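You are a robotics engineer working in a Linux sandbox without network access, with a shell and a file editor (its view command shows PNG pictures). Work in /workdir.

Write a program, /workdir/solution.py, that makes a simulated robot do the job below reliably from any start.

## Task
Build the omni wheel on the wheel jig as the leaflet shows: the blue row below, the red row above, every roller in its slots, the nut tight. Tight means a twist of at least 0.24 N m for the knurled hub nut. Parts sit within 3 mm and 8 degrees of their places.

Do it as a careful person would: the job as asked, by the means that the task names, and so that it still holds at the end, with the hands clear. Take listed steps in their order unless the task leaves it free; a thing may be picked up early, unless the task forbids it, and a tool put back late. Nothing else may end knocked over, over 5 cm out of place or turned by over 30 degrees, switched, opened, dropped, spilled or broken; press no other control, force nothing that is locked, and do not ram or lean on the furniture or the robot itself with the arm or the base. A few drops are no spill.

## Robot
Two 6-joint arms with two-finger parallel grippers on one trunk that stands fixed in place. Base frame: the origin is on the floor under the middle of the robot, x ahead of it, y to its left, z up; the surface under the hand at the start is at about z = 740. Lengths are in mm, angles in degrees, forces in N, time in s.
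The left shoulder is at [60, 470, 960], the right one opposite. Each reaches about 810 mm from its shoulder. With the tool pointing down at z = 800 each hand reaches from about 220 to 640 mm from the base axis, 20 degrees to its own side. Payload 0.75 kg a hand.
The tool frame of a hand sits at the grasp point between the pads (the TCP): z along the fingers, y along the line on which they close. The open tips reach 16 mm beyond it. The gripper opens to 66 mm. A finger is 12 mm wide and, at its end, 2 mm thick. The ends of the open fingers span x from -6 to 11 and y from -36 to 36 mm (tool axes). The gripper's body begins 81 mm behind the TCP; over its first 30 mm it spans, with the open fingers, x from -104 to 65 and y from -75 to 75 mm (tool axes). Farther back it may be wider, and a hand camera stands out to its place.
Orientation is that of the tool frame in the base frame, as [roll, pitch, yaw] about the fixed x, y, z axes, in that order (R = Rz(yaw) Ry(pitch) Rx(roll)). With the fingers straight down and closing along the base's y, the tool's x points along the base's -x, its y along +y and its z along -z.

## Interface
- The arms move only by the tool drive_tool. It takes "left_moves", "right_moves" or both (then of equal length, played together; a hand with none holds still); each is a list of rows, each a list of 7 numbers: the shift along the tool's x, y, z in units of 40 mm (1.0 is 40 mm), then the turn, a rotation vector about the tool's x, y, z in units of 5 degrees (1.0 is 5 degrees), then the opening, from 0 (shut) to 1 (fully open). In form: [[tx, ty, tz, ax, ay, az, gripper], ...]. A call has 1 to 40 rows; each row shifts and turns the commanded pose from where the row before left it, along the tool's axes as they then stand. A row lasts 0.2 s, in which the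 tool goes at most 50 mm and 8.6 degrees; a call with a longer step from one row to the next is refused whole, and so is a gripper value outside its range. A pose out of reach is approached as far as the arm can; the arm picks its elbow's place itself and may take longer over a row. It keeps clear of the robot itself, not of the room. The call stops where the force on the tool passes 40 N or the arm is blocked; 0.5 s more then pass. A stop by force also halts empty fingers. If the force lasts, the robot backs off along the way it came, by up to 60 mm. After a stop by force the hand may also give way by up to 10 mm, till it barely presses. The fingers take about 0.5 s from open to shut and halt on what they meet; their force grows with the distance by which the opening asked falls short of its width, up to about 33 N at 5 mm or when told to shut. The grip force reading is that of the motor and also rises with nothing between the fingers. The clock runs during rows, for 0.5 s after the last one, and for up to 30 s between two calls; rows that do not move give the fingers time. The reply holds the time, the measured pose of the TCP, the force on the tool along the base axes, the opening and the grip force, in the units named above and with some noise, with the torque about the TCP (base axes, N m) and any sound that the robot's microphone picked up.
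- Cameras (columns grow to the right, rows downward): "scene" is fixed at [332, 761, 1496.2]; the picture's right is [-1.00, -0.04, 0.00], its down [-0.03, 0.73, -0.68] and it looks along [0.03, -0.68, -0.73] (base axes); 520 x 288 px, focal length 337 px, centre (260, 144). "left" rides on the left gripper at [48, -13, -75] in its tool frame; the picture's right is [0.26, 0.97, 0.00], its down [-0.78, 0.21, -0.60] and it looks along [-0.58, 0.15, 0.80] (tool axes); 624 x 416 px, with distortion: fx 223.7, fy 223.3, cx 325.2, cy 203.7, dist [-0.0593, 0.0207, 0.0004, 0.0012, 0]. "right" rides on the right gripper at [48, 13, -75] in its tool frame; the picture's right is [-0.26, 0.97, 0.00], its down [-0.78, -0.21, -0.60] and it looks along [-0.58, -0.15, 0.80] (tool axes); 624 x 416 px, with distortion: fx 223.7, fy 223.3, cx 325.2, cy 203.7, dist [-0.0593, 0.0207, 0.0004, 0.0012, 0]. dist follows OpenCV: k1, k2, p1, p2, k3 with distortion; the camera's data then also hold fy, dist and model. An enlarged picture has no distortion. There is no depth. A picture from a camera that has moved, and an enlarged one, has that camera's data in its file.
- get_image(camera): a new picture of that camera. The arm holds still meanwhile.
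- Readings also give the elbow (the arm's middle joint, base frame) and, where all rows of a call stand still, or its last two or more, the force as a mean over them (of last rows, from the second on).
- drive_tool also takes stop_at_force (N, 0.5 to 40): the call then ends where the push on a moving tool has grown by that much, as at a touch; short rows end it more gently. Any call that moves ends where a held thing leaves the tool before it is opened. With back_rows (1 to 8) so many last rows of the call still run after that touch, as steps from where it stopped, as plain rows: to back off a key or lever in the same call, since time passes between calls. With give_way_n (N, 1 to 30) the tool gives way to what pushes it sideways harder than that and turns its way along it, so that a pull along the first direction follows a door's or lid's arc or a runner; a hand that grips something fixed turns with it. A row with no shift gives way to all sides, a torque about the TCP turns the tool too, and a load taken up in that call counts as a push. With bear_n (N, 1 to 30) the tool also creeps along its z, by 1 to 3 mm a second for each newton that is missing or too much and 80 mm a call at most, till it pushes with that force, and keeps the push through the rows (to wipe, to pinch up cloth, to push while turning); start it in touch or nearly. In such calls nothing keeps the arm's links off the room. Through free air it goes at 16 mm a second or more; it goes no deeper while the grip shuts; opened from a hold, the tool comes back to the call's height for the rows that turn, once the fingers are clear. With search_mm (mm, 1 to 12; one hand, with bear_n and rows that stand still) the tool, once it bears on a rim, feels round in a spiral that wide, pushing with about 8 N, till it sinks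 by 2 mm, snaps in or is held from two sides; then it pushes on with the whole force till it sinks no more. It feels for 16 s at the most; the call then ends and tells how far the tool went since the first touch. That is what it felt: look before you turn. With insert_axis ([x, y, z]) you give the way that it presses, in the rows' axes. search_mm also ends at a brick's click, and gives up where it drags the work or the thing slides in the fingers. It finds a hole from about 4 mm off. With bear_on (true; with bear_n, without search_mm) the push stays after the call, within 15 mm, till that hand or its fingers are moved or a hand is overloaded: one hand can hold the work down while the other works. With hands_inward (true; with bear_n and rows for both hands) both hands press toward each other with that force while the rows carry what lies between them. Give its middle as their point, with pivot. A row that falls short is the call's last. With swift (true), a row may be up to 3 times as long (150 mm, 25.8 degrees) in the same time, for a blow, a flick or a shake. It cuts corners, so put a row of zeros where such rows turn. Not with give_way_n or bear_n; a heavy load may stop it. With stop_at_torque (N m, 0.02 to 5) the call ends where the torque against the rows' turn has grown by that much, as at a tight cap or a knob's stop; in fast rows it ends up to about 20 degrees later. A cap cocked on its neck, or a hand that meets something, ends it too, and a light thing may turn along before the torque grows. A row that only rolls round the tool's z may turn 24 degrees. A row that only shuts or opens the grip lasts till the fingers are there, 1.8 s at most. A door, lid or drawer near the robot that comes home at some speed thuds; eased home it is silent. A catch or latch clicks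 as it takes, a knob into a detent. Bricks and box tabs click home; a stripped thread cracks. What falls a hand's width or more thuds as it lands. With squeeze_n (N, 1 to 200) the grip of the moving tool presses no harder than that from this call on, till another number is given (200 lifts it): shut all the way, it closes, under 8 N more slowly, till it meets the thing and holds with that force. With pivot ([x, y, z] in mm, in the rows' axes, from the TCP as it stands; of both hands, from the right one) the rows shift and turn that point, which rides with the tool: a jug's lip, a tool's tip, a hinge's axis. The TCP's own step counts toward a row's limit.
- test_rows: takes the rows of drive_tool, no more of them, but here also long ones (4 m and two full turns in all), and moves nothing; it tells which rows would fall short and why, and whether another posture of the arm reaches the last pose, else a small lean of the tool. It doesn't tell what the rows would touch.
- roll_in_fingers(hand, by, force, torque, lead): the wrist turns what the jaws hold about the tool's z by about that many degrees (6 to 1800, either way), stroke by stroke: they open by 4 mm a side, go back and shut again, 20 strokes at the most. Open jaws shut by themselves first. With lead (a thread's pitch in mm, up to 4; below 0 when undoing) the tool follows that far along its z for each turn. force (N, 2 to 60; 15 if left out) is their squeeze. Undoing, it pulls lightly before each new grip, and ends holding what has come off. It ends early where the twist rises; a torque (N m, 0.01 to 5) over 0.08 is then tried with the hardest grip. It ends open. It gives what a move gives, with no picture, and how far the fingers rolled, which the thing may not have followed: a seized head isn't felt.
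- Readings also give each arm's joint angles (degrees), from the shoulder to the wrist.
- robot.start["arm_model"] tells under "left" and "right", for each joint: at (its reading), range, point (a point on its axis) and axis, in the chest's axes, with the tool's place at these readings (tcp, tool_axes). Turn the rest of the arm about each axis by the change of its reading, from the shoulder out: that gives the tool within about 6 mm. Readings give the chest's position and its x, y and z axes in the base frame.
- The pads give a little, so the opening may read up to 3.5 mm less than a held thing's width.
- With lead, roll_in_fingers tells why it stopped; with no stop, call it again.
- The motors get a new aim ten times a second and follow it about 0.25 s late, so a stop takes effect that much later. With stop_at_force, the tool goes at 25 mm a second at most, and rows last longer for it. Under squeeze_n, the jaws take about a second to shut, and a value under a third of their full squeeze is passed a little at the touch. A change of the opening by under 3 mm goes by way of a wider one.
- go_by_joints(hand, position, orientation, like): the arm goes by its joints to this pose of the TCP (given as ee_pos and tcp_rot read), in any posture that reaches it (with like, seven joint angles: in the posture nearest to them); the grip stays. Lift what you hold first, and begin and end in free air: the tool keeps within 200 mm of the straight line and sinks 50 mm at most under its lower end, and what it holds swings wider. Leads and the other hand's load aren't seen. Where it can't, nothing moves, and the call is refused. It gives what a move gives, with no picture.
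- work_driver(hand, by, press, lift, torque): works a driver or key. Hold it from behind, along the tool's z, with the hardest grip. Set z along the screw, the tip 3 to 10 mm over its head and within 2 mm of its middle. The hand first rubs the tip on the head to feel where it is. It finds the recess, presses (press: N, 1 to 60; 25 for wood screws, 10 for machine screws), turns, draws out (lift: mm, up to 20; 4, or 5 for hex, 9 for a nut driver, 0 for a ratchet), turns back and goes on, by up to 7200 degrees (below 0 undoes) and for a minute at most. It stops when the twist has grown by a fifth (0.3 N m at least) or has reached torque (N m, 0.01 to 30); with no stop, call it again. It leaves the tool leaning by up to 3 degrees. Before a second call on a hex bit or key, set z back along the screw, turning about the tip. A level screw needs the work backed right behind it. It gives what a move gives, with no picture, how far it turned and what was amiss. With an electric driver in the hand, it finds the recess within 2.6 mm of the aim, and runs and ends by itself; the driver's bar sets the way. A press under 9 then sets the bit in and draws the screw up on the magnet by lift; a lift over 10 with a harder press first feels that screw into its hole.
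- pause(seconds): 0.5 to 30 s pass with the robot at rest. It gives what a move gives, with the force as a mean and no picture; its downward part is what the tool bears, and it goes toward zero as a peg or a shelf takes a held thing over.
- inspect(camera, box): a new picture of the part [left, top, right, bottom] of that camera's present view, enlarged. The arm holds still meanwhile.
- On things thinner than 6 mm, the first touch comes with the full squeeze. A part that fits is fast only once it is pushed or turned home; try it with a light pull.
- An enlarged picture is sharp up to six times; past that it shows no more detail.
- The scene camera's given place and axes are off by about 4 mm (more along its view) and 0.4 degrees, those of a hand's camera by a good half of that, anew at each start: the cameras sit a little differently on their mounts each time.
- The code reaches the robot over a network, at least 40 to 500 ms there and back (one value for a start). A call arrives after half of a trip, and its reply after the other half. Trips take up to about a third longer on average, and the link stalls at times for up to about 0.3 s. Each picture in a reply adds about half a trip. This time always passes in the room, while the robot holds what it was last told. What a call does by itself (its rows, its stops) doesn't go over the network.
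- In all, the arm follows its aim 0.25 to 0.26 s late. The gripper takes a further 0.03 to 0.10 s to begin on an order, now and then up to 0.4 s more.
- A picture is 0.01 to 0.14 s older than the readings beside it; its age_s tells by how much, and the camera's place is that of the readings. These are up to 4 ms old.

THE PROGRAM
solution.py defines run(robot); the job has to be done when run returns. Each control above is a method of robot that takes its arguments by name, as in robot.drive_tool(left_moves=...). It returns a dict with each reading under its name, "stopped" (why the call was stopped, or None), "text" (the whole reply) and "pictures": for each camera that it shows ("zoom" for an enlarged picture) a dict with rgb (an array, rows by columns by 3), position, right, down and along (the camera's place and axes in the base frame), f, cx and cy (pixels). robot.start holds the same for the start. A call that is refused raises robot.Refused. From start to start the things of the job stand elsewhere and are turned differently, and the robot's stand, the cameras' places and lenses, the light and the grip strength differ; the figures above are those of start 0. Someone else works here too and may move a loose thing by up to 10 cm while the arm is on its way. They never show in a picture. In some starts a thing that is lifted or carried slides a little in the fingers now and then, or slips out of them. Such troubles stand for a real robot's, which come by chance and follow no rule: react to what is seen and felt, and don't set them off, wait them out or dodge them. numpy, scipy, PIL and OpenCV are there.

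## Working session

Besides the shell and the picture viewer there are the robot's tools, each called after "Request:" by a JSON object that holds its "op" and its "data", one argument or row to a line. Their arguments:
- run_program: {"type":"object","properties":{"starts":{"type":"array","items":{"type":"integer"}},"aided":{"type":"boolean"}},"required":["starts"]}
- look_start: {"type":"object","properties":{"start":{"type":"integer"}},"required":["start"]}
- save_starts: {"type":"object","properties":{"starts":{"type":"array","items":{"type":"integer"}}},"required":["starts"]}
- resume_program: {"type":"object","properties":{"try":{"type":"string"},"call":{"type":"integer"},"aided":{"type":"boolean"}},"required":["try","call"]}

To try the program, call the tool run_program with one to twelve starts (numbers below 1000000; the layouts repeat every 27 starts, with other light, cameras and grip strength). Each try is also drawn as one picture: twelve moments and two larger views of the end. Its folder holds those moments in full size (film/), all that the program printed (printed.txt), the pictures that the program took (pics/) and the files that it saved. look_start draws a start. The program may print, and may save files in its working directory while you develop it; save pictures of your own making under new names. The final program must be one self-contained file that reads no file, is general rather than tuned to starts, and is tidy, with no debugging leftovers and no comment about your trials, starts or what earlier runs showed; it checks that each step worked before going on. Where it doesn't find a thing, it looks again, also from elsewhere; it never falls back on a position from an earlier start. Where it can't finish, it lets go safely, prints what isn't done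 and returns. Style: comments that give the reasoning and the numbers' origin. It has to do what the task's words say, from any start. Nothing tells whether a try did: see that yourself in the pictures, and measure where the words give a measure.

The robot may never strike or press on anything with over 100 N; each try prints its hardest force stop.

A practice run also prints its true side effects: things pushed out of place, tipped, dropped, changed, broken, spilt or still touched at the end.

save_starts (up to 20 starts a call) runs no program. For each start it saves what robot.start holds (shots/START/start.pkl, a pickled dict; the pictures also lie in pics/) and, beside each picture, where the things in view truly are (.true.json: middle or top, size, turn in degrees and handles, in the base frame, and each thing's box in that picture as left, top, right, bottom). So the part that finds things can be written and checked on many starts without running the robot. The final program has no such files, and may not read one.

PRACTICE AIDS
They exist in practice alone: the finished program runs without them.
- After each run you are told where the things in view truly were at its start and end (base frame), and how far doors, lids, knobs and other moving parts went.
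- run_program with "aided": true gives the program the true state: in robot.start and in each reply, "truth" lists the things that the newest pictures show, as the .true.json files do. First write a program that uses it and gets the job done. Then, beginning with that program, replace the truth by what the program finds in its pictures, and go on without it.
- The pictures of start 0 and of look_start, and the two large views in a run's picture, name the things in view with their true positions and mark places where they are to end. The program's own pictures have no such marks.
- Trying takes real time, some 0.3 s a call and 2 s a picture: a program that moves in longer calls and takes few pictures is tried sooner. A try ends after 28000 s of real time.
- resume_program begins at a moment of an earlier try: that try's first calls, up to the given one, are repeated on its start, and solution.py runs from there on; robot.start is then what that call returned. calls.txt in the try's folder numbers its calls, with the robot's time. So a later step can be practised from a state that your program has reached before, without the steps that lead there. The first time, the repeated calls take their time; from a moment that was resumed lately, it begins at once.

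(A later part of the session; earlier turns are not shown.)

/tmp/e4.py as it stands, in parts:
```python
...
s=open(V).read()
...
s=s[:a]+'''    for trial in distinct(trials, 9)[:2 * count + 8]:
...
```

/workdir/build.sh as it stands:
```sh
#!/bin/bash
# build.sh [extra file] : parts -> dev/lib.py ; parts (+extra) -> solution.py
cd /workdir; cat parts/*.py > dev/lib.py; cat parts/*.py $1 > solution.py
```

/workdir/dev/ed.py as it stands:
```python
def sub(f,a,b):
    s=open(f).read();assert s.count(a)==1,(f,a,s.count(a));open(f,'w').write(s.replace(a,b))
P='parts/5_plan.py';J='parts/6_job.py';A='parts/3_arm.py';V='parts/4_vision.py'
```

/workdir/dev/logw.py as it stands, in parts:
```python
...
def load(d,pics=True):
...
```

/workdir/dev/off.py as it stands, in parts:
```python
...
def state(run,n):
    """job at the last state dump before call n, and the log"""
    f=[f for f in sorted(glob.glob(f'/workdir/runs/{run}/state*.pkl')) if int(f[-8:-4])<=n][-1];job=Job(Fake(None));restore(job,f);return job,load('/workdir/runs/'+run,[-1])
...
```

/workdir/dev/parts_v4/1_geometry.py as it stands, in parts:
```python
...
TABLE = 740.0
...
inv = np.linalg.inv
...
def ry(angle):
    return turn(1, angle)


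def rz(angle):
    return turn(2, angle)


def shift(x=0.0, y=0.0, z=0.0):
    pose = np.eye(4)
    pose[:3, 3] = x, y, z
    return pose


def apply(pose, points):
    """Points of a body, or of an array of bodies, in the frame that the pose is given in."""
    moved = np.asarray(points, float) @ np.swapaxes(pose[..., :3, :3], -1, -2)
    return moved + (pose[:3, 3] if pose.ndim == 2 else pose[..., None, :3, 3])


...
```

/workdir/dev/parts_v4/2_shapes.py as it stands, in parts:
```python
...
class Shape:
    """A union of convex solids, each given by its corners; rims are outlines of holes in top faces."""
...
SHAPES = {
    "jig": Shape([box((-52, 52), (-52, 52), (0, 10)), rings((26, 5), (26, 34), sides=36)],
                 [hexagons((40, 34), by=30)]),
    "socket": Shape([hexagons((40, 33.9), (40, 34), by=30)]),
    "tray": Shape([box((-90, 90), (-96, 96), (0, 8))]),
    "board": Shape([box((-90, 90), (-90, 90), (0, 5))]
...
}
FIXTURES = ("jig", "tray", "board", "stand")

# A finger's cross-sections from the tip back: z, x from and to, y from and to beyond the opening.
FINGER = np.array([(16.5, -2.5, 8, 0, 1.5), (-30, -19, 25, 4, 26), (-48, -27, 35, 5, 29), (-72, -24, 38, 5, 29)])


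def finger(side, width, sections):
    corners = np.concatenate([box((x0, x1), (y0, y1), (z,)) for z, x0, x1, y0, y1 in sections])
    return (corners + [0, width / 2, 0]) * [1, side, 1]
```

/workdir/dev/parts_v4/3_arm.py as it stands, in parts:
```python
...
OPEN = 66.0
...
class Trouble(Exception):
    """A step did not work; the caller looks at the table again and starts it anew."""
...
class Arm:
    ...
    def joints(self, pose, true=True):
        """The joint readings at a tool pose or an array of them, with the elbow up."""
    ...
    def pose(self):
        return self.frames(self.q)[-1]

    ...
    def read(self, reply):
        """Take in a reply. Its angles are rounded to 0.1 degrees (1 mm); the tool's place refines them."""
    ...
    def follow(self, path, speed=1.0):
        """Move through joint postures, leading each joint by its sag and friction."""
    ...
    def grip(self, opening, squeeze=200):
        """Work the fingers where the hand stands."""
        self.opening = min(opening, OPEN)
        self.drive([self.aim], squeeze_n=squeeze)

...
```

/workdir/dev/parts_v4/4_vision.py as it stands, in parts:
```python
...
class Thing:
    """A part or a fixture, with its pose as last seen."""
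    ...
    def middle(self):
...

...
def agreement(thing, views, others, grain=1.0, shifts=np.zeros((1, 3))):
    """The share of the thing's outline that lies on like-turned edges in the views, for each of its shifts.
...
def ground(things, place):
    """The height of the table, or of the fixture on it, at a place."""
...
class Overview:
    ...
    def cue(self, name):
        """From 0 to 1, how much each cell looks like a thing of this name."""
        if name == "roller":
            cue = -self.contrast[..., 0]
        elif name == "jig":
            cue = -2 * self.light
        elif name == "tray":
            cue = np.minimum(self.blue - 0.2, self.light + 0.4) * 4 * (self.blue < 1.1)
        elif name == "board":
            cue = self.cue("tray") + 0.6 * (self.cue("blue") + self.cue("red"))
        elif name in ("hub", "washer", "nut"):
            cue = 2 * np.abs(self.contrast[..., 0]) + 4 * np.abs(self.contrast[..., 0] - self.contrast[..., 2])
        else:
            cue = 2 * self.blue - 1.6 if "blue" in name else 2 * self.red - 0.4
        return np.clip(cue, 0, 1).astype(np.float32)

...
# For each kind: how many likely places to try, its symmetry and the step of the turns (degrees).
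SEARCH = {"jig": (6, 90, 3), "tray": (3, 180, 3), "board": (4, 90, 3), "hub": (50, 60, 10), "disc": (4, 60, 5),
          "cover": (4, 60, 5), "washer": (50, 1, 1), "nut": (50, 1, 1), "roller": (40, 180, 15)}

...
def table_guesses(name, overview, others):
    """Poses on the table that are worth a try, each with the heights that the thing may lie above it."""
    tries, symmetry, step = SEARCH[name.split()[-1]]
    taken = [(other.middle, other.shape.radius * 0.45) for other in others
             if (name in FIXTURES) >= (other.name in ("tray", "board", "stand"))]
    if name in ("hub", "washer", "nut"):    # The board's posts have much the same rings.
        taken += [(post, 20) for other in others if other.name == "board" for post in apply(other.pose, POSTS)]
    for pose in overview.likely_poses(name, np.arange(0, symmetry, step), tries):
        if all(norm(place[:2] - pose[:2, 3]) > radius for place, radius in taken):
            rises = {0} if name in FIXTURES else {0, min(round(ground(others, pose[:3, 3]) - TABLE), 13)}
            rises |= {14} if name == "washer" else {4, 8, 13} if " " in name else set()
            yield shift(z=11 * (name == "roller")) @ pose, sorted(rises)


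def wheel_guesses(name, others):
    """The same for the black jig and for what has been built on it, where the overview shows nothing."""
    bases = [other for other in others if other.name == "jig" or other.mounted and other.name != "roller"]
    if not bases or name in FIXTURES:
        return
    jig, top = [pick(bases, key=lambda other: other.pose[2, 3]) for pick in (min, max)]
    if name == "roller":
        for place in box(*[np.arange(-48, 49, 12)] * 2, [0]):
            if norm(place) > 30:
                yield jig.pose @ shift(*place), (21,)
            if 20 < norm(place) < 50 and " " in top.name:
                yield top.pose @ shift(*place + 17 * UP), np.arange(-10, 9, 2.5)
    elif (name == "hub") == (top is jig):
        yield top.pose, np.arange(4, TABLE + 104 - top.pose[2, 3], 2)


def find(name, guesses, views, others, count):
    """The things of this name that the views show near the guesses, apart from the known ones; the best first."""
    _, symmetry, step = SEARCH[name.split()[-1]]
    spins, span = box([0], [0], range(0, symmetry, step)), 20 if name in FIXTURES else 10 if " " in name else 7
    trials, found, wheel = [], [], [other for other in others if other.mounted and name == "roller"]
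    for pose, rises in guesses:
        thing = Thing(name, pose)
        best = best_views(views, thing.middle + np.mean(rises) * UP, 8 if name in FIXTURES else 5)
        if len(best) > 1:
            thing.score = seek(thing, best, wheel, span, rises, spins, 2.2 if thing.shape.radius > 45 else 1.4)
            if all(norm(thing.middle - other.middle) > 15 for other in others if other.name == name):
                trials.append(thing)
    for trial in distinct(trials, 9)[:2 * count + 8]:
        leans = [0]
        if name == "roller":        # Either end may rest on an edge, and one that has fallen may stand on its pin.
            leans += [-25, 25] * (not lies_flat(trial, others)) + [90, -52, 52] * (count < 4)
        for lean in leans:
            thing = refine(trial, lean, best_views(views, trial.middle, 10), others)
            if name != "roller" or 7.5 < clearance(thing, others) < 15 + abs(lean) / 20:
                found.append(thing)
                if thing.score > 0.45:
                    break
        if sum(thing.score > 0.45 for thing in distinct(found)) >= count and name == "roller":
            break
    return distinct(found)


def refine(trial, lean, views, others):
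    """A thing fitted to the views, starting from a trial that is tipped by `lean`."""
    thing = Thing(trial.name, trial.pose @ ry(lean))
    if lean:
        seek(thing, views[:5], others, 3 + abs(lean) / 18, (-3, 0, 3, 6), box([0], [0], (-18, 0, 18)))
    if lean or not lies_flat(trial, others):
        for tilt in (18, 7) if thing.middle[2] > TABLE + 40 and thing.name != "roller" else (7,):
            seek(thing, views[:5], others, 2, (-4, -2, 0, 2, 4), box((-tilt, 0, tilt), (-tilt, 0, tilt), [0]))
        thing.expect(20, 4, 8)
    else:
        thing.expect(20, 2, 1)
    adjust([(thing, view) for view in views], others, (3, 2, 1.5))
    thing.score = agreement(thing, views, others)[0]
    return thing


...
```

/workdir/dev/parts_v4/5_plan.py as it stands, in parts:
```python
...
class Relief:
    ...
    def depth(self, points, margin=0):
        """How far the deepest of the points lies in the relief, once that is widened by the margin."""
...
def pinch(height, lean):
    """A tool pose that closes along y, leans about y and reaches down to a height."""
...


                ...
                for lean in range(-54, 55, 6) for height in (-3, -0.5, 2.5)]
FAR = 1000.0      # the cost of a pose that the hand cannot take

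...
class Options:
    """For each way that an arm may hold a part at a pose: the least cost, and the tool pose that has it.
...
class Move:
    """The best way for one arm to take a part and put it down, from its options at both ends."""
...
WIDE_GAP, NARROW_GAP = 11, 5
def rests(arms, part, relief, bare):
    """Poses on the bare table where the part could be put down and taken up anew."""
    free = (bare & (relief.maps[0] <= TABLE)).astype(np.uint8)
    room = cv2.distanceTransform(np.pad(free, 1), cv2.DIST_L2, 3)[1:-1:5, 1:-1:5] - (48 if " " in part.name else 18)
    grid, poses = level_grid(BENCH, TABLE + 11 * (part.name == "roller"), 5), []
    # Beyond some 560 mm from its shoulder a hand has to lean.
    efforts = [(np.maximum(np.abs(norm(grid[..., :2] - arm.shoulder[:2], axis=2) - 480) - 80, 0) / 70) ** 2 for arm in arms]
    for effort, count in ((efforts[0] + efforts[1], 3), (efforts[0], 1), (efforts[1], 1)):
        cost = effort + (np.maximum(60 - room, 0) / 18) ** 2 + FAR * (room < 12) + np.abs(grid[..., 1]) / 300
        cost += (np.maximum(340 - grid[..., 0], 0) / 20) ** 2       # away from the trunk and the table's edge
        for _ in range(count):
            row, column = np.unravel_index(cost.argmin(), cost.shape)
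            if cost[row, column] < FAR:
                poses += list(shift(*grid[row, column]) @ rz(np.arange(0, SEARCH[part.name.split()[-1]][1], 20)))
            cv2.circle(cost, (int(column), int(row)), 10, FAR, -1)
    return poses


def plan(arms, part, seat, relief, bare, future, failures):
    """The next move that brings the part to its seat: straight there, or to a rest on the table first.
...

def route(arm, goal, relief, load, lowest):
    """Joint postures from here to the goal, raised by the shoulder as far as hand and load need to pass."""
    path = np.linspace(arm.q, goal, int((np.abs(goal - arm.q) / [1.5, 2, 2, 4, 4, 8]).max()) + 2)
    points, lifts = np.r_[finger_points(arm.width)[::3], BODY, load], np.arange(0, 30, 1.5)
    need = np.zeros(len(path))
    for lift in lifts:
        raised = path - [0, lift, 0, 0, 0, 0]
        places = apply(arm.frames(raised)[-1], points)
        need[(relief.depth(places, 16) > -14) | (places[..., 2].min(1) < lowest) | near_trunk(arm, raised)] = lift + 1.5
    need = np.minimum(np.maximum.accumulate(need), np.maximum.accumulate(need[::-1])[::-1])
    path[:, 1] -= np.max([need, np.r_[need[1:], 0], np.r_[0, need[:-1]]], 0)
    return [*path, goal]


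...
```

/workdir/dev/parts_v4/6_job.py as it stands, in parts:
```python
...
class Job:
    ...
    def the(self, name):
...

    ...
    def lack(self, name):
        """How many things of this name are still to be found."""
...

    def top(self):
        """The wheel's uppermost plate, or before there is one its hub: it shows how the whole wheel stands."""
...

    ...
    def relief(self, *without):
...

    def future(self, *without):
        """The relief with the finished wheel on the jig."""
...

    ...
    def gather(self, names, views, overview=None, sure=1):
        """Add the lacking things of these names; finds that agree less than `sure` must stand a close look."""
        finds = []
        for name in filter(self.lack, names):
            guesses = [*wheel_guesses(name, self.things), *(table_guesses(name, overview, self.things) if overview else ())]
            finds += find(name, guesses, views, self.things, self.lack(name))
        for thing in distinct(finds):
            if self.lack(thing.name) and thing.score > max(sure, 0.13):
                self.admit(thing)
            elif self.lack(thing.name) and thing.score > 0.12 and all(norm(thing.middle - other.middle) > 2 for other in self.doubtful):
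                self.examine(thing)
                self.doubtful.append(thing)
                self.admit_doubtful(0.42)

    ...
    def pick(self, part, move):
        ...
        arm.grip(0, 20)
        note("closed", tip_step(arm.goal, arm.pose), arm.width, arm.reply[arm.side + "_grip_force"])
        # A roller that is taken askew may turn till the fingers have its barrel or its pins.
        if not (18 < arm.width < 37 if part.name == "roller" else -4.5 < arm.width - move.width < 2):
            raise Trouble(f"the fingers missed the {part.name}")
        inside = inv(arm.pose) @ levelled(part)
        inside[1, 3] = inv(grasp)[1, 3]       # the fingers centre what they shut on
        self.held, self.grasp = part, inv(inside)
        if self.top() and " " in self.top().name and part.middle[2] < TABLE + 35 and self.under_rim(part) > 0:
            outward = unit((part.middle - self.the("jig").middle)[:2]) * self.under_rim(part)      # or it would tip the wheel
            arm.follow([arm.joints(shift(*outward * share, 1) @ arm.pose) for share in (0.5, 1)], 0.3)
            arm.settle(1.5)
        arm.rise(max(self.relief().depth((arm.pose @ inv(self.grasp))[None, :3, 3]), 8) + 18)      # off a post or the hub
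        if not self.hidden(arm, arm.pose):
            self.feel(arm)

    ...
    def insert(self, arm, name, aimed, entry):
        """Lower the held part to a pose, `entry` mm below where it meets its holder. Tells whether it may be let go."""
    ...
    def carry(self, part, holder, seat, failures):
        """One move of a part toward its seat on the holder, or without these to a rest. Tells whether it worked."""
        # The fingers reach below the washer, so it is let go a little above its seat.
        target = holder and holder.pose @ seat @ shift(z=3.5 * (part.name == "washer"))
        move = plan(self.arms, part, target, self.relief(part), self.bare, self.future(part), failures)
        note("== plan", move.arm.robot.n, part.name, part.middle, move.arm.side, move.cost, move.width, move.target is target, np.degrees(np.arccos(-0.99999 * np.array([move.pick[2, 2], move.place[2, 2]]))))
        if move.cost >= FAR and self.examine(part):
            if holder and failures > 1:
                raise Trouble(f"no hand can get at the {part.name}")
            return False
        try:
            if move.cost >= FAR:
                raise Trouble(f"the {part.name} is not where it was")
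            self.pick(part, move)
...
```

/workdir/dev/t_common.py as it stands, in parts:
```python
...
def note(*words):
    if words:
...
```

```bash
cd /workdir; cat > /tmp/e.py <<'EOF'
exec(open('/workdir/dev/ed.py').read())
S='parts/2_shapes.py'
sub(S,'''FIXTURES = ("jig", "tray", "board", "stand")
''','''FIXTURES = ("jig", "tray", "board", "stand")
PLATES = ("blue disc", "red disc", "blue cover", "red cover")

# A hub that has toppled rests on its flange and on its hexagon's end, which tips it 8.2 degrees past level.
# TOPPLED is its pose in a frame on the table under its middle.
TOPPLED = shift(z=13.8) @ ry(98.2) @ shift(z=-36)
SHAPES["toppled hub"] = Shape([apply(TOPPLED, solid) for solid in SHAPES["hub"].solids])
''')
sub(V,'''        elif name in ("hub", "washer", "nut"):
            cue''','''        elif name in ("hub", "toppled hub", "washer", "nut"):
            cue''')
sub(V,'''SEARCH = {"jig": (6, 90, 3), "tray": (3, 180, 3), "board": (4, 90, 3), "hub": (50, 60, 10), "disc": (4, 60, 5),
          "cover": (4, 60, 5), "washer": (50, 1, 1), "nut": (50, 1, 1), "roller": (40, 180, 15)}''',
'''SEARCH = {"jig": (6, 90, 3), "tray": (3, 180, 3), "board": (4, 90, 3), **dict.fromkeys(PLATES, (4, 60, 5)),
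          "hub": (50, 60, 10), "toppled hub": (15, 360, 8), "washer": (50, 1, 1), "nut": (50, 1, 1), "roller": (40, 180, 15)}''')
sub(V,'tries, symmetry, step = SEARCH[name.split()[-1]]','tries, symmetry, step = SEARCH[name]')
sub(V,'{4, 8, 13} if " " in name else','{4, 8, 13} if name in (*PLATES, "toppled hub") else')
sub(V,'and " " in top.name:','and top.name in PLATES:')
sub(V,'_, symmetry, step = SEARCH[name.split()[-1]]','_, symmetry, step = SEARCH[name]')
sub(V,'10 if " " in name else 7','10 if name in (*PLATES, "toppled hub") else 7')
sub(V,'elif (name == "hub") == (top is jig):','elif ("hub" in name) == (top is jig):')
sub(V,'''    thing.score = agreement(thing, views, others)[0]
    return thing
''','''    if thing.name == "toppled hub":
        thing = Thing("hub", thing.pose @ TOPPLED)
    thing.score = agreement(thing, views, others)[0]
    return thing
''')
sub(P,'(48 if " " in part.name else 18)','(48 if part.name in PLATES else 18)')
sub(P,'SEARCH[part.name.split()[-1]][1]','SEARCH[part.name][1]')
sub(P,'''FAR = 1000.0 ''','''# A toppled hub is taken across its hexagon's corners, which then lie level.
TOPPLED_GRASPS = [(inv(TOPPLED) @ rz(spin) @ pinch(4, lean), 25.4, 0) for spin in (0, 180) for lean in range(-55, 56, 5)]
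FAR = 1000.0 ''')
sub(P,'''def route(arm, goal''','''def plan_righting(arms, hub, relief, bare, future):
    """The next move that stands a toppled hub up: the hand leans one way to take it and the other way to set it down.

    Where no hand can lean the way that the hub points, it is first turned round as it lies.
    """
    def options(pose, gap, room=future):
        return [Options(arm, "hub", TOPPLED_GRASPS, pose, room, gap) for arm in arms]

    def righting(picks):
        return min((move for ends in upright for move in map(Move, picks, ends)), key=lambda move: move.cost)

    spots, picks = rests(arms, hub, future, bare), options(hub.pose, WIDE_GAP, relief)
    upright = [options(spot, NARROW_GAP) for spot in spots]
    moves = [righting(picks)]
    if moves[0].cost > 30:
        for spot, angle in itertools.product(spots[::3], range(0, 360, 60)):
            there = options(spot @ rz(angle) @ TOPPLED, WIDE_GAP)
            onward = 20 + righting(there).cost
            moves += [Move(pick, end, onward) for pick, end in zip(picks, there)]
    return min(moves, key=lambda move: move.cost)


def route(arm, goal''')
sub(J,'self.top() and " " in self.top().name and','self.top() and self.top().name in PLATES and')
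sub(J,'''            guesses = [*wheel_guesses(name, self.things), *(table_guesses(name, overview, self.things) if overview else ())]
            finds += find(name, guesses, views, self.things, self.lack(name))
''','''            for form in [name] + ["toppled hub"] * (name == "hub" and sure == 1):
                guesses = [*wheel_guesses(form, self.things), *(table_guesses(form, overview, self.things) if overview else ())]
                finds += find(form, guesses, views, self.things, self.lack(name))
''')
sub(J,'''        move = plan(self.arms, part, target, self.relief(part), self.bare, self.future(part), failures)
''','''        if part.name == "hub" and part.pose[2, 2] < 0.5:
            move = plan_righting(self.arms, part, self.relief(part), self.bare, self.future(part))
        else:
            move = plan(self.arms, part, target, self.relief(part), self.bare, self.future(part), failures)
''')
EOF
python3 /tmp/e.py
cat > dev/t_chaos.py <<'EOF'
# practice only: drop parts on purpose to exercise the recovery
CH=json.load(open('/workdir/dev/chaos.json'));RNG=np.random.default_rng(int(os.getcwd().split('start')[-1])+CH.get('seed',0))
_Job2=Job
class Job(_Job2):
    stop=CH['stop']
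    left=dict(CH['drops'])
    def travel(s,arm,goal,lowest=TABLE):
        p=s.held
        if p and s.left.get(p.name,0)>0 and RNG.random()<CH['p'].get(p.name,1):
            s.left[p.name]-=1
            path=route(arm,goal,s.relief(),apply(inv(s.grasp),p.shape.corners[::3]),lowest)
            k=max(1,int(len(path)*RNG.uniform(0,CH['far'])));arm.follow(path[:k],.6)
            note('CHAOS drop',arm.robot.n,p.name,(arm.pose@inv(s.grasp))[:3,3],k/len(path))
            arm.opening=min(arm.width+12,OPEN);arm.follow(path[k-1:k+3],.6);arm.grip(0,20)
            raise Trouble('chaos: the held thing left the tool')
        super().travel(arm,goal,lowest)
EOF
echo '{"stop":1,"drops":{"hub":3},"p":{},"far":1.0}' > dev/chaos.json
./build.sh "dev/t_common.py dev/t_job.py dev/t_chaos.py"
cat > /tmp/t.py <<'EOF'
import sys;sys.path.insert(0,'/workdir/dev')
from off import *
job,L=state('027_start40',142)
hub=job.the('hub')
for a in job.arms: a.width=66
for pos in ((400,200),(620,-100)):
  for ang in range(0,360,60):
    hub.pose=shift(*pos,TABLE)@rz(ang)@TOPPLED;t=time.time()
    m=plan_righting(job.arms,hub,job.relief(hub),job.bare,job.future(hub))
    print(pos,ang,m.arm.side,'%.1f'%m.cost,m.target[:3,3],m.target[2,2].round(1),np.degrees(np.arccos(-.9999*np.array([m.pick[2,2],m.place[2,2]]))),m.arm.joints(m.pick).round(),m.arm.joints(m.place).round(),'%.1f s'%(time.time()-t))
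print(SHAPES['toppled hub'].corners[:,2].min())
EOF
OMP_NUM_THREADS=1 python3 /tmp/t.py
```

```text
(400, 200) 0 left 1003.0 [305. -25. 740.] 1.0 [55.   43.21] [-28.  75.  38. -23. 117. -27.] [ -79.   50.   77.   56.   57. -108.] 1.9 s
(400, 200) 60 left 1003.0 [305. -25. 740.] 1.0 [141.39  43.21] [ -21.  100.   51. -114.  137.  136.] [ -79.   50.   77.   56.   57. -108.] 1.9 s
(400, 200) 120 left 1003.0 [305. -25. 740.] 1.0 [55.   43.21] [ -26.   37.  133. -138.   47.   -5.] [ -79.   50.   77.   56.   57. -108.] 1.9 s
(400, 200) 180 left 1003.0 [305. -25. 740.] 1.0 [55.   43.21] [-59.  39. 125. 112.  48.  21.] [ -79.   50.   77.   56.   57. -108.] 1.9 s
(400, 200) 240 left 1003.0 [305. -25. 740.] 1.0 [141.39  43.21] [ -56.  109.   26.  126.  138. -106.] [ -79.   50.   77.   56.   57. -108.] 1.9 s
(400, 200) 300 left 1003.0 [305. -25. 740.] 1.0 [55.   43.21] [-45.  88.  11.  20. 134.  24.] [ -79.   50.   77.   56.   57. -108.] 1.9 s
(620, -100) 0 right 36.3 [ 377.82 -155.86  758.93] -0.1 [30.01 30.01] [  40.   67.   40.  -25.   51. -129.] [36. 39. 99. 41. 47. 64.] 1.9 s
(620, -100) 60 right 35.2 [ 377.82 -155.86  758.93] -0.1 [30.01 30.01] [ 29.  65.  45.  20.  45. 137.] [36. 39. 99. 41. 47. 64.] 1.9 s
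(620, -100) 120 left 1003.0 [305. -25. 740.] 1.0 [55.   43.21] [ -42.   87.   11.  -27.   32. -141.] [ -79.   50.   77.   56.   57. -108.] 1.9 s
(620, -100) 180 right 13.9 [ 360. -125.  740.] 1.0 [35.01 63.2 ] [  41.   65.   47.  -33.   44. -121.] [  26.   48.   97.   69.   70. -143.] 0.7 s
(620, -100) 240 right 14.6 [ 360. -125.  740.] 1.0 [35.01 63.2 ] [ 29.  62.  53.  28.  38. 129.] [  26.   48.   97.   69.   70. -143.] 0.7 s
(620, -100) 300 left 1003.0 [305. -25. 740.] 1.0 [55.   43.21] [-49.  84.  11.  17. 138.  20.] [ -79.   50.   77.   56.   57. -108.] 1.9 s
-0.016524511655219953
```

```bash
cd /workdir; cat > /tmp/t.py <<'EOF'
import sys;sys.path.insert(0,'/workdir/dev')
from off import *
rng=np.random.default_rng(0)
for run in ('027_start40','027_start19','027_start33'):
  job,L=state(run,150)
  hub=job.the('hub');h0=hub.middle;j=job.the('jig').middle;print(run,h0,j)
  for a in job.arms: a.width=66
  rel=job.relief(hub);n=0
  for _ in range(300):
    u=rng.random();pos=(h0*u+j*(1-u))[:2]+rng.normal(0,30,2);ang=rng.uniform(0,360)
    hub.pose=shift(*pos,ground(job.things,pos))@rz(ang)@TOPPLED;t=time.time()
    if rel.depth(apply(hub.pose,hub.shape.corners))>1 or hub.middle[2]>770: continue
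    m=plan_righting(job.arms,hub,rel,job.bare,job.future(hub));n+=1
    print(pos.round(),round(ang),m.arm.side,'%.1f'%m.cost,m.target[2,2].round(1),np.degrees(np.arccos(-.9999*np.array([m.pick[2,2],m.place[2,2]]))).round())
    if n==8: break
EOF
OMP_NUM_THREADS=1 python3 /tmp/t.py
```

```text
027_start40 [300.01 243.27 776.  ] [509.73  42.96 756.42]
[350. 245.] 263 left 31.6 -0.1 [5. 5.]
[319. 228.] 152 left 35.2 -0.1 [1. 1.]
[367. 118.] 334 left 1003.0 1.0 [55. 43.]
[339. 235.] 179 left 31.4 -0.1 [5. 5.]
[282. 247.] 350 left 32.3 -0.1 [1. 1.]
[332. 239.] 87 left 12.5 1.0 [35. 63.]
[492.  83.] 16 left 1003.0 1.0 [55. 43.]
[296. 223.] 97 left 31.4 -0.1 [5. 5.]
027_start19 [351.58 166.82 775.95] [506.58 149.74 756.47]
[371. 167.] 124 left 29.5 -0.1 [1. 1.]
[380. 199.] 317 left 13.4 1.0 [35. 63.]
[392. 182.] 333 left 29.5 -0.1 [1. 1.]
[371. 180.] 142 left 29.5 -0.1 [1. 1.]
[381. 151.] 70 left 29.5 -0.1 [1. 1.]
[416. 151.] 352 left 14.5 1.0 [35. 63.]
[398. 146.] 242 left 29.5 -0.1 [1. 1.]
[458. 105.] 346 left 29.5 -0.1 [1. 1.]
027_start33 [394.54  39.45 776.25] [508.77  -2.44 757.1 ]
[477. -23.] 313 right 1003.0 1.0 [55. 43.]
[376.   5.] 243 right 30.8 -0.1 [10. 10.]
[513.  41.] 183 right 1003.0 1.0 [55. 43.]
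[388.  10.] 71 left 31.5 -0.1 [10. 10.]
[370. -55.] 293 right 30.6 -0.1 [5. 5.]
[419.  21.] 358 left 33.8 -0.1 [1. 1.]
[383.  36.] 316 left 31.9 -0.1 [5. 5.]
[532. -21.] 50 right 1003.0 1.0 [55. 43.]
```

```bash
cd /workdir; cat > /tmp/e.py <<'EOF'
exec(open('/workdir/dev/ed.py').read())
sub(P,'''TOPPLED_GRASPS = [(inv(TOPPLED) @ rz(spin) @ pinch(4, lean), 25.4, 0) for spin in (0, 180) for lean in range(-55, 56, 5)]''',
'''TOPPLED_GRASPS = [(inv(TOPPLED) @ shift(along) @ rz(spin) @ pinch(5 - along / 7, lean), 25.4, abs(along) / 5)
                  for along in (-12, 0, 10) for spin in (0, 180) for lean in range(-42, 43, 7)]''')
EOF
python3 /tmp/e.py; ./build.sh "dev/t_common.py dev/t_job.py dev/t_chaos.py"; OMP_NUM_THREADS=1 python3 /tmp/t.py
```

```text
027_start40 [300.01 243.27 776.  ] [509.73  42.96 756.42]
[350. 245.] 263 left 17.0 1.0 [35. 63.]
[319. 228.] 152 left 35.2 -0.1 [1. 1.]
[367. 118.] 334 left 44.0 -0.1 [1. 1.]
[339. 235.] 179 left 31.3 -0.1 [7. 7.]
[282. 247.] 350 left 18.1 1.0 [28. 70.]
[332. 239.] 87 left 12.4 1.0 [35. 63.]
[492.  83.] 16 right 1005.1 1.0 [42. 56.]
[296. 223.] 97 left 21.4 1.0 [28. 70.]
027_start19 [351.58 166.82 775.95] [506.58 149.74 756.47]
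[371. 167.] 124 left 29.6 -0.1 [1. 1.]
[380. 199.] 317 left 13.2 1.0 [35. 63.]
[392. 182.] 333 left 15.7 1.0 [28. 70.]
[371. 180.] 142 left 29.6 -0.1 [1. 1.]
[381. 151.] 70 left 15.2 1.0 [28. 70.]
[416. 151.] 352 left 14.3 1.0 [35. 63.]
[398. 146.] 242 left 15.8 1.0 [28. 70.]
[458. 105.] 346 left 29.7 -0.1 [1. 1.]
027_start33 [394.54  39.45 776.25] [508.77  -2.44 757.1 ]
[477. -23.] 313 right 1005.1 1.0 [42. 56.]
[376.   5.] 243 right 30.9 -0.1 [14. 14.]
[513.  41.] 183 right 1005.1 1.0 [42. 56.]
[388.  10.] 71 left 30.9 -0.1 [7. 7.]
[370. -55.] 293 right 17.2 1.0 [35. 63.]
[419.  21.] 358 left 33.5 -0.1 [1. 1.]
[383.  36.] 316 left 31.7 -0.1 [7. 7.]
[532. -21.] 50 right 1005.1 1.0 [42. 56.]
```

Request:
{"op": "run_program", "data": {
  "starts": [0,1,2,3,4,5,8,9]
}}

```text
start 0: the program ran to its end; ended at 1780 s after 776 calls; force stops 0; side effects: none; picture: runs/028_start0/film.png
truly, at the start (base frame, mm): hexagon hub middle [304.0, 281.0, 776.0], turned -166.0 degrees; blue slotted disc middle [404.0, 200.0, 758.0], turned -85.0 degrees; blue cover disc middle [440.0, 376.0, 755.0], turned -154.0 degrees; rubber roller middle [335.0, -189.0, 751.0], turned 13.0 degrees; rubber roller middle [325.0, -128.0, 751.0], turned 175.0 degrees; rubber roller middle [591.0, -306.0, 751.0], turned 108.0 degrees; rubber roller middle [647.0, -282.0, 751.0], turned -150.0 degrees; rubber roller middle [442.0, -306.0, 751.0], turned -109.0 degrees; rubber roller middle [531.0, -40.0, 751.0], turned -123.0 degrees; red slotted disc middle [530.0, 194.0, 758.0], turned -74.0 degrees; red cover disc middle [594.0, 377.0, 751.0], turned 30.0 degrees; rubber roller middle [616.0, -158.0, 751.0], turned 43.0 degrees; rubber roller middle [445.0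, 103.0, 751.0], turned -87.0 degrees; rubber roller middle [299.0, 91.0, 751.0], turned 63.0 degrees; rubber roller middle [617.0, -47.0, 751.0], turned -172.0 degrees; rubber roller middle [720.0, -237.0, 751.0], turned 82.0 degrees
truly, at the end (base frame, mm): hexagon hub middle [301.0, 206.0, 754.0], turned 4.0 degrees; blue slotted disc middle [403.0, 201.0, 758.0], turned -82.0 degrees; blue cover disc middle [440.0, 376.0, 755.0], turned -154.0 degrees; rubber roller middle [335.0, -189.0, 751.0], turned 13.0 degrees; rubber roller middle [325.0, -128.0, 751.0], turned 175.0 degrees; rubber roller middle [591.0, -306.0, 751.0], turned 108.0 degrees; rubber roller middle [647.0, -282.0, 751.0], turned -150.0 degrees; rubber roller middle [442.0, -306.0, 751.0], turned -109.0 degrees; rubber roller middle [531.0, -40.0, 751.0], turned -123.0 degrees; red slotted disc middle [530.0, 194.0, 758.0], turned -74.0 degrees; red cover disc middle [594.0, 377.0, 751.0], turned 30.0 degrees; rubber roller middle [616.0, -158.0, 751.0], turned 43.0 degrees; rubber roller middle [445.0, 103.0, 751.0], turned -87.0 degrees; rubber roller middle [299.0, 91.0, 751.0], turned 63.0 degrees; rubber roller middle [352.0, -75.0, 751.0], turned 91.0 degrees; rubber roller middle [720.0, -237.0, 751.0], turned 82.0 degrees
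Looking again: chaos: the held thing left the tool.
Not done, as no hub is to be seen. Still lacking: hub, blue disc, roller, roller, roller, roller, roller, roller, blue cover, red disc, roller, roller, roller, roller, roller, roller, red cover, washer, nut, tightening the nut.

start 1: the program ran to its end; ended at 1020 s after 497 calls; force stops 0; side effects: none; picture: runs/028_start1/film.png
truly, at the start (base frame, mm): hexagon hub middle [289.0, 6.0, 776.0], turned -33.0 degrees; blue slotted disc middle [419.0, 289.0, 758.0], turned -82.0 degrees; blue cover disc middle [445.0, 470.0, 754.0], turned -84.0 degrees; rubber roller middle [299.0, 230.0, 751.0], turned 46.0 degrees; rubber roller middle [473.0, -194.0, 751.0], turned -96.0 degrees; rubber roller middle [620.0, -73.0, 751.0], turned 111.0 degrees; rubber roller middle [440.0, 196.0, 751.0], turned -47.0 degrees; rubber roller middle [608.0, 158.0, 751.0], turned 44.0 degrees; rubber roller middle [654.0, -238.0, 751.0], turned -8.0 degrees; red slotted disc middle [545.0, 289.0, 758.0], turned -71.0 degrees; red cover disc middle [612.0, 479.0, 748.0], turned 131.0 degrees; rubber roller middle [516.0, 8.0, 759.0], turned -90.0 degrees; rubber roller middle [407.0, 39.0, 759.0], turned -179.0 degrees; rubber roller middle [492.0, 99.0, 761.0], turned 109.0 degrees; rubber roller middle [612.0, 91.0, 751.0], turned -126.0 degrees; rubber roller middle [543.0, 181.0, 761.0], turned 76.0 degrees
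truly, at the end (base frame, mm): hexagon hub middle [510.0, 145.0, 804.0], turned -29.0 degrees; blue slotted disc middle [419.0, 289.0, 758.0], turned -82.0 degrees; blue cover disc middle [445.0, 470.0, 754.0], turned -84.0 degrees; rubber roller middle [299.0, 230.0, 751.0], turned 46.0 degrees; rubber roller middle [473.0, -194.0, 751.0], turned -96.0 degrees; rubber roller middle [620.0, -73.0, 751.0], turned 111.0 degrees; rubber roller middle [440.0, 196.0, 751.0], turned -47.0 degrees; rubber roller middle [686.0, 210.0, 751.0], turned -154.0 degrees; red slotted disc middle [545.0, 289.0, 758.0], turned -71.0 degrees; red cover disc middle [612.0, 479.0, 748.0], turned 131.0 degrees; rubber roller middle [516.0, 8.0, 759.0], turned -90.0 degrees; rubber roller middle [407.0, 39.0, 759.0], turned -179.0 degrees; rubber roller middle [296.0, -67.0, 751.0], turned 91.0 degrees; rubber roller middle [327.0, -120.0, 751.0], turned -129.0 degrees; rubber roller middle [403.0, 125.0, 751.0], turned -50.0 degrees; rubber roller middle [353.0, 6.0, 751.0], turned 136.0 degrees
Looking again: chaos: the held thing left the tool.
Looking again: chaos: the held thing left the tool.
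Looking again: chaos: the held thing left the tool.
Not done, as test over. Still lacking: blue disc, roller, roller, roller, roller, roller, roller, blue cover, red disc, roller, roller, roller, roller, roller, roller, red cover, washer, nut, tightening the nut.

start 2: the program ran to its end; ended at 1596 s after 740 calls; force stops 0; side effects: none; picture: runs/028_start2/film.png
truly, at the start (base frame, mm): hexagon hub middle [374.0, 177.0, 776.0], turned -81.0 degrees; blue slotted disc middle [389.0, 277.0, 758.0], turned -77.0 degrees; blue cover disc middle [344.0, 453.0, 754.0], turned -60.0 degrees; rubber roller middle [621.0, 18.0, 751.0], turned 2.0 degrees; rubber roller middle [416.0, 120.0, 751.0], turned -83.0 degrees; rubber roller middle [320.0, -127.0, 751.0], turned -178.0 degrees; rubber roller middle [309.0, -177.0, 751.0], turned -108.0 degrees; rubber roller middle [294.0, 163.0, 751.0], turned 95.0 degrees; rubber roller middle [627.0, 109.0, 751.0], turned 158.0 degrees; red slotted disc middle [515.0, 287.0, 758.0], turned -66.0 degrees; red cover disc middle [581.0, 445.0, 748.0], turned -20.0 degrees; rubber roller middle [495.0, 28.0, 761.0], turned -22.0 degrees; rubber roller middle [629.0, -203.0, 751.0], turned 8.0 degrees; rubber roller middle [437.0, -204.0, 751.0], turned 152.0 degrees; rubber roller middle [650.0, -114.0, 751.0], turned -68.0 degrees; rubber roller middle [472.0, 95.0, 761.0], turned -78.0 degrees
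truly, at the end (base frame, mm): hexagon hub middle [458.0, 128.0, 761.0], turned -125.0 degrees; blue slotted disc middle [389.0, 277.0, 758.0], turned -77.0 degrees; blue cover disc middle [344.0, 453.0, 754.0], turned -60.0 degrees; rubber roller middle [351.0, 11.0, 751.0], turned -28.0 degrees; rubber roller middle [419.0, 104.0, 751.0], turned -78.0 degrees; rubber roller middle [320.0, -127.0, 751.0], turned -178.0 degrees; rubber roller middle [309.0, -177.0, 751.0], turned -108.0 degrees; rubber roller middle [294.0, 163.0, 751.0], turned 95.0 degrees; rubber roller middle [395.0, 76.0, 751.0], turned 10.0 degrees; red slotted disc middle [515.0, 287.0, 758.0], turned -66.0 degrees; red cover disc middle [581.0, 445.0, 748.0], turned -20.0 degrees; rubber roller middle [495.0, 28.0, 761.0], turned -22.0 degrees; rubber roller middle [437.0, -204.0, 751.0], turned 152.0 degrees; rubber roller middle [650.0, -114.0, 751.0], turned -68.0 degrees; rubber roller middle [310.0, 27.0, 751.0], turned 110.0 degrees; rubber roller middle [453.0, -132.0, 759.0], turned 12.0 degrees
Looking again: chaos: the held thing left the tool.
Not done, as no hub is to be seen. Still lacking: hub, blue disc, roller, roller, roller, roller, roller, roller, blue cover, red disc, roller, roller, roller, roller, roller, roller, red cover, washer, nut, tightening the nut.

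start 3: the program ran to its end; ended at 1053 s after 525 calls; force stops 0; side effects: none; picture: runs/028_start3/film.png
truly, at the start (base frame, mm): hexagon hub middle [359.0, -133.0, 776.0], turned -74.0 degrees; blue slotted disc middle [436.0, 205.0, 758.0], turned -88.0 degrees; blue cover disc middle [331.0, 323.0, 748.0], turned -11.0 degrees; rubber roller middle [492.0, 7.0, 761.0], turned 180.0 degrees; rubber roller middle [640.0, -249.0, 751.0], turned -162.0 degrees; rubber roller middle [600.0, 102.0, 751.0], turned 64.0 degrees; rubber roller middle [450.0, -295.0, 751.0], turned -143.0 degrees; rubber roller middle [543.0, -5.0, 761.0], turned -144.0 degrees; rubber roller middle [362.0, -229.0, 751.0], turned 124.0 degrees; red slotted disc middle [561.0, 191.0, 758.0], turned -77.0 degrees; red cover disc middle [502.0, 381.0, 751.0], turned 157.0 degrees; rubber roller middle [609.0, -107.0, 751.0], turned -65.0 degrees; rubber roller middle [585.0, -305.0, 751.0], turned -139.0 degrees; rubber roller middle [611.0, -53.0, 751.0], turned -166.0 degrees; rubber roller middle [412.0, -203.0, 759.0], turned 134.0 degrees; rubber roller middle [324.0, -17.0, 751.0], turned 160.0 degrees
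truly, at the end (base frame, mm): hexagon hub middle [510.0, 45.0, 804.0], turned 90.0 degrees; blue slotted disc middle [436.0, 205.0, 758.0], turned -88.0 degrees; blue cover disc middle [331.0, 323.0, 748.0], turned -11.0 degrees; rubber roller middle [385.0, 127.0, 751.0], turned -90.0 degrees; rubber roller middle [640.0, -249.0, 751.0], turned -162.0 degrees; rubber roller middle [450.0, -295.0, 751.0], turned -143.0 degrees; rubber roller middle [362.0, -229.0, 751.0], turned 124.0 degrees; red slotted disc middle [561.0, 191.0, 758.0], turned -77.0 degrees; red cover disc middle [502.0, 381.0, 751.0], turned 157.0 degrees; rubber roller middle [609.0, -107.0, 751.0], turned -65.0 degrees; rubber roller middle [611.0, -53.0, 751.0], turned -166.0 degrees; rubber roller middle [412.0, -203.0, 759.0], turned 134.0 degrees; rubber roller middle [324.0, -17.0, 751.0], turned 160.0 degrees; rubber roller middle [376.0, -1.0, 751.0], turned -107.0 degrees; brass hub washer middle [355.0, 53.0, 756.0], turned -90.0 degrees; knurled hub nut middle [422.0, 80.0, 746.0], turned 61.0 degrees
truly, parts that move: white mailer left front ear turns from 90 (shut) to 0 (open) degrees: -0 at the start, -0 to -0 on the way, -0 at the end; white mailer left inner wall turns from 90 (shut) to 0 (open) degrees: 0 at the start, 0 to 0 on the way, 0 at the end; white mailer left wall top turns from 90 (shut) to 0 (open) degrees: 0 at the start, 0 to 0 on the way, 0 at the end
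Looking again: chaos: the held thing left the tool.
Looking again: chaos: the held thing left the tool.
Looking again: chaos: the held thing left the tool.
Not done, as test over. Still lacking: blue disc, roller, roller, roller, roller, roller, roller, blue cover, red disc, roller, roller, roller, roller, roller, roller, red cover, washer, nut, tightening the nut.

start 4: the program ran to its end; ended at 2434 s after 981 calls; force stops 0; side effects: none; picture: runs/028_start4/film.png
truly, at the start (base frame, mm): hexagon hub middle [362.0, 180.0, 776.0], turned 96.0 degrees; blue slotted disc middle [446.0, 76.0, 758.0], turned -84.0 degrees; blue cover disc middle [414.0, 292.0, 748.0], turned 176.0 degrees; rubber roller middle [293.0, -204.0, 751.0], turned -134.0 degrees; rubber roller middle [586.0, -47.0, 751.0], turned 54.0 degrees; rubber roller middle [691.0, -399.0, 751.0], turned -91.0 degrees; rubber roller middle [572.0, -406.0, 751.0], turned -155.0 degrees; rubber roller middle [404.0, -240.0, 759.0], turned -71.0 degrees; rubber roller middle [406.0, -51.0, 751.0], turned 162.0 degrees; red slotted disc middle [572.0, 73.0, 758.0], turned -73.0 degrees; red cover disc middle [596.0, 260.0, 754.0], turned 161.0 degrees; rubber roller middle [473.0, -93.0, 761.0], turned -123.0 degrees; rubber roller middle [471.0, -156.0, 759.0], turned 148.0 degrees; rubber roller middle [408.0, -4.0, 751.0], turned -91.0 degrees; rubber roller middle [658.0, -231.0, 751.0], turned 2.0 degrees; rubber roller middle [684.0, -342.0, 751.0], turned -26.0 degrees
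truly, at the end (base frame, mm): hexagon hub middle [371.0, 91.0, 754.0], turned 77.0 degrees; blue slotted disc middle [435.0, 73.0, 759.0], turned -91.0 degrees; blue cover disc middle [414.0, 292.0, 748.0], turned 176.0 degrees; rubber roller middle [293.0, -204.0, 751.0], turned -134.0 degrees; rubber roller middle [334.0, -139.0, 751.0], turned -88.0 degrees; rubber roller middle [691.0, -399.0, 751.0], turned -91.0 degrees; rubber roller middle [572.0, -406.0, 751.0], turned -155.0 degrees; rubber roller middle [404.0, -240.0, 759.0], turned -71.0 degrees; rubber roller middle [406.0, -51.0, 751.0], turned 162.0 degrees; red slotted disc middle [572.0, 73.0, 758.0], turned -73.0 degrees; red cover disc middle [596.0, 260.0, 754.0], turned 161.0 degrees; rubber roller middle [471.0, -156.0, 759.0], turned 148.0 degrees; rubber roller middle [408.0, -4.0, 751.0], turned -91.0 degrees; rubber roller middle [658.0, -231.0, 751.0], turned 2.0 degrees; rubber roller middle [684.0, -342.0, 751.0], turned -26.0 degrees; rubber roller middle [306.0, -321.0, 751.0], turned -5.0 degrees
Looking again: chaos: the held thing left the tool.
Not done, as no hub is to be seen. Still lacking: hub, blue disc, roller, roller, roller, roller, roller, roller, blue cover, red disc, roller, roller, roller, roller, roller, roller, red cover, washer, nut, tightening the nut.

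start 5: the program ran to its end; ended at 1950 s after 820 calls; force stops 0; side effects: none; picture: runs/028_start5/film.png
truly, at the start (base frame, mm): hexagon hub middle [297.0, 145.0, 776.0], turned 3.0 degrees; blue slotted disc middle [423.0, 87.0, 758.0], turned -80.0 degrees; blue cover disc middle [345.0, 268.0, 748.0], turned -49.0 degrees; rubber roller middle [551.0, -71.0, 761.0], turned 103.0 degrees; rubber roller middle [386.0, -25.0, 751.0], turned -46.0 degrees; rubber roller middle [529.0, -123.0, 751.0], turned -5.0 degrees; rubber roller middle [337.0, -141.0, 751.0], turned 163.0 degrees; rubber roller middle [416.0, -383.0, 751.0], turned -109.0 degrees; rubber roller middle [638.0, -336.0, 751.0], turned 128.0 degrees; red slotted disc middle [549.0, 91.0, 758.0], turned -69.0 degrees; red cover disc middle [583.0, 276.0, 751.0], turned 75.0 degrees; rubber roller middle [538.0, -382.0, 751.0], turned -77.0 degrees; rubber roller middle [618.0, -114.0, 751.0], turned -169.0 degrees; rubber roller middle [277.0, -191.0, 751.0], turned -9.0 degrees; rubber roller middle [352.0, -202.0, 751.0], turned -107.0 degrees; rubber roller middle [406.0, -102.0, 751.0], turned -96.0 degrees
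truly, at the end (base frame, mm): hexagon hub middle [487.0, 66.0, 757.0], turned 96.0 degrees; blue slotted disc middle [422.0, 87.0, 758.0], turned -77.0 degrees; blue cover disc middle [345.0, 268.0, 748.0], turned -49.0 degrees; rubber roller middle [331.0, -76.0, 751.0], turned -90.0 degrees; rubber roller middle [386.0, -25.0, 751.0], turned -46.0 degrees; rubber roller middle [337.0, -141.0, 751.0], turned 163.0 degrees; rubber roller middle [416.0, -383.0, 751.0], turned -109.0 degrees; rubber roller middle [638.0, -336.0, 751.0], turned 128.0 degrees; red slotted disc middle [549.0, 91.0, 758.0], turned -69.0 degrees; red cover disc middle [583.0, 276.0, 751.0], turned 75.0 degrees; rubber roller middle [538.0, -382.0, 751.0], turned -77.0 degrees; rubber roller middle [618.0, -114.0, 751.0], turned -169.0 degrees; rubber roller middle [277.0, -191.0, 751.0], turned -9.0 degrees; rubber roller middle [352.0, -202.0, 751.0], turned -107.0 degrees; rubber roller middle [406.0, -102.0, 751.0], turned -96.0 degrees; rubber roller middle [354.0, -253.0, 751.0], turned 143.0 degrees
Looking again: chaos: the held thing left the tool.
Not done, as no hub is to be seen. Still lacking: hub, blue disc, roller, roller, roller, roller, roller, roller, blue cover, red disc, roller, roller, roller, roller, roller, roller, red cover, washer, nut, tightening the nut.

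start 8: the program ran to its end; ended at 2051 s after 865 calls; force stops 0; side effects: none; picture: runs/028_start8/film.png
truly, at the start (base frame, mm): hexagon hub middle [464.0, 41.0, 776.0], turned 164.0 degrees; blue slotted disc middle [483.0, 245.0, 758.0], turned -76.0 degrees; blue cover disc middle [406.0, 382.0, 754.0], turned 65.0 degrees; rubber roller middle [602.0, 67.0, 761.0], turned 14.0 degrees; rubber roller middle [586.0, -268.0, 751.0], turned -57.0 degrees; rubber roller middle [560.0, -174.0, 759.0], turned -106.0 degrees; rubber roller middle [383.0, 132.0, 751.0], turned 28.0 degrees; rubber roller middle [601.0, 121.0, 761.0], turned -165.0 degrees; rubber roller middle [470.0, -178.0, 761.0], turned 173.0 degrees; red slotted disc middle [608.0, 258.0, 758.0], turned -65.0 degrees; red cover disc middle [639.0, 423.0, 754.0], turned 111.0 degrees; rubber roller middle [414.0, -87.0, 751.0], turned -174.0 degrees; rubber roller middle [678.0, -167.0, 751.0], turned -128.0 degrees; rubber roller middle [464.0, 144.0, 751.0], turned -137.0 degrees; rubber roller middle [341.0, -211.0, 751.0], turned -180.0 degrees; rubber roller middle [470.0, -21.0, 759.0], turned 90.0 degrees
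truly, at the end (base frame, mm): hexagon hub middle [560.0, 95.0, 808.0], turned 83.0 degrees; blue slotted disc middle [483.0, 245.0, 758.0], turned -76.0 degrees; blue cover disc middle [406.0, 382.0, 754.0], turned 65.0 degrees; rubber roller middle [586.0, -268.0, 751.0], turned -57.0 degrees; rubber roller middle [560.0, -174.0, 759.0], turned -106.0 degrees; rubber roller middle [383.0, 132.0, 751.0], turned 28.0 degrees; rubber roller middle [470.0, -178.0, 761.0], turned 173.0 degrees; red slotted disc middle [608.0, 258.0, 758.0], turned -65.0 degrees; red cover disc middle [639.0, 423.0, 754.0], turned 111.0 degrees; rubber roller middle [414.0, -87.0, 751.0], turned -174.0 degrees; rubber roller middle [678.0, -167.0, 751.0], turned -128.0 degrees; rubber roller middle [464.0, 144.0, 751.0], turned -137.0 degrees; rubber roller middle [341.0, -211.0, 751.0], turned -180.0 degrees; rubber roller middle [470.0, -21.0, 759.0], turned 90.0 degrees; rubber roller middle [528.0, -94.0, 759.0], turned -21.0 degrees; brass hub washer middle [382.0, 13.0, 756.0], turned -71.0 degrees
Looking again: chaos: the held thing left the tool.
Not done, as no hub is to be seen. Still lacking: hub, blue disc, roller, roller, roller, roller, roller, roller, blue cover, red disc, roller, roller, roller, roller, roller, roller, red cover, washer, nut, tightening the nut.

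start 9: the program ran to its end; ended at 1568 s after 676 calls; force stops 0; side effects: none; picture: runs/028_start9/film.png
truly, at the start (base frame, mm): hexagon hub middle [311.0, 88.0, 776.0], turned -92.0 degrees; blue slotted disc middle [426.0, 209.0, 758.0], turned -78.0 degrees; blue cover disc middle [442.0, 394.0, 754.0], turned 85.0 degrees; rubber roller middle [612.0, 59.0, 751.0], turned -174.0 degrees; rubber roller middle [553.0, -309.0, 751.0], turned 145.0 degrees; rubber roller middle [371.0, 41.0, 751.0], turned -58.0 degrees; rubber roller middle [480.0, -204.0, 759.0], turned 178.0 degrees; rubber roller middle [662.0, -274.0, 751.0], turned -42.0 degrees; rubber roller middle [436.0, -156.0, 759.0], turned -40.0 degrees; red slotted disc middle [552.0, 217.0, 758.0], turned -67.0 degrees; red cover disc middle [593.0, 370.0, 754.0], turned -34.0 degrees; rubber roller middle [619.0, -14.0, 751.0], turned 20.0 degrees; rubber roller middle [320.0, -284.0, 751.0], turned -63.0 degrees; rubber roller middle [312.0, -80.0, 751.0], turned 126.0 degrees; rubber roller middle [429.0, -280.0, 751.0], turned -161.0 degrees; rubber roller middle [616.0, -211.0, 751.0], turned -163.0 degrees
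truly, at the end (base frame, mm): hexagon hub middle [510.0, 45.0, 804.0], turned -90.0 degrees; blue slotted disc middle [426.0, 209.0, 758.0], turned -78.0 degrees; blue cover disc middle [442.0, 394.0, 754.0], turned 85.0 degrees; rubber roller middle [394.0, 113.0, 751.0], turned -168.0 degrees; rubber roller middle [371.0, 41.0, 751.0], turned -58.0 degrees; rubber roller middle [480.0, -204.0, 759.0], turned 178.0 degrees; rubber roller middle [662.0, -274.0, 751.0], turned -42.0 degrees; rubber roller middle [436.0, -156.0, 759.0], turned -40.0 degrees; red slotted disc middle [552.0, 217.0, 758.0], turned -67.0 degrees; red cover disc middle [593.0, 370.0, 754.0], turned -34.0 degrees; rubber roller middle [323.0, -11.0, 751.0], turned -70.0 degrees; rubber roller middle [320.0, -284.0, 751.0], turned -63.0 degrees; rubber roller middle [312.0, -80.0, 751.0], turned 126.0 degrees; rubber roller middle [429.0, -280.0, 751.0], turned -161.0 degrees; rubber roller middle [616.0, -211.0, 751.0], turned -163.0 degrees; rubber roller middle [482.0, -29.0, 751.0], turned 69.0 degrees
Looking again: chaos: the held thing left the tool.
Looking again: chaos: the held thing left the tool.
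Looking again: chaos: the held thing left the tool.
Not done, as test over. Still lacking: blue disc, roller, roller, roller, roller, roller, roller, blue cover, red disc, roller, roller, roller, roller, roller, roller, red cover, washer, nut, tightening the nut.
```

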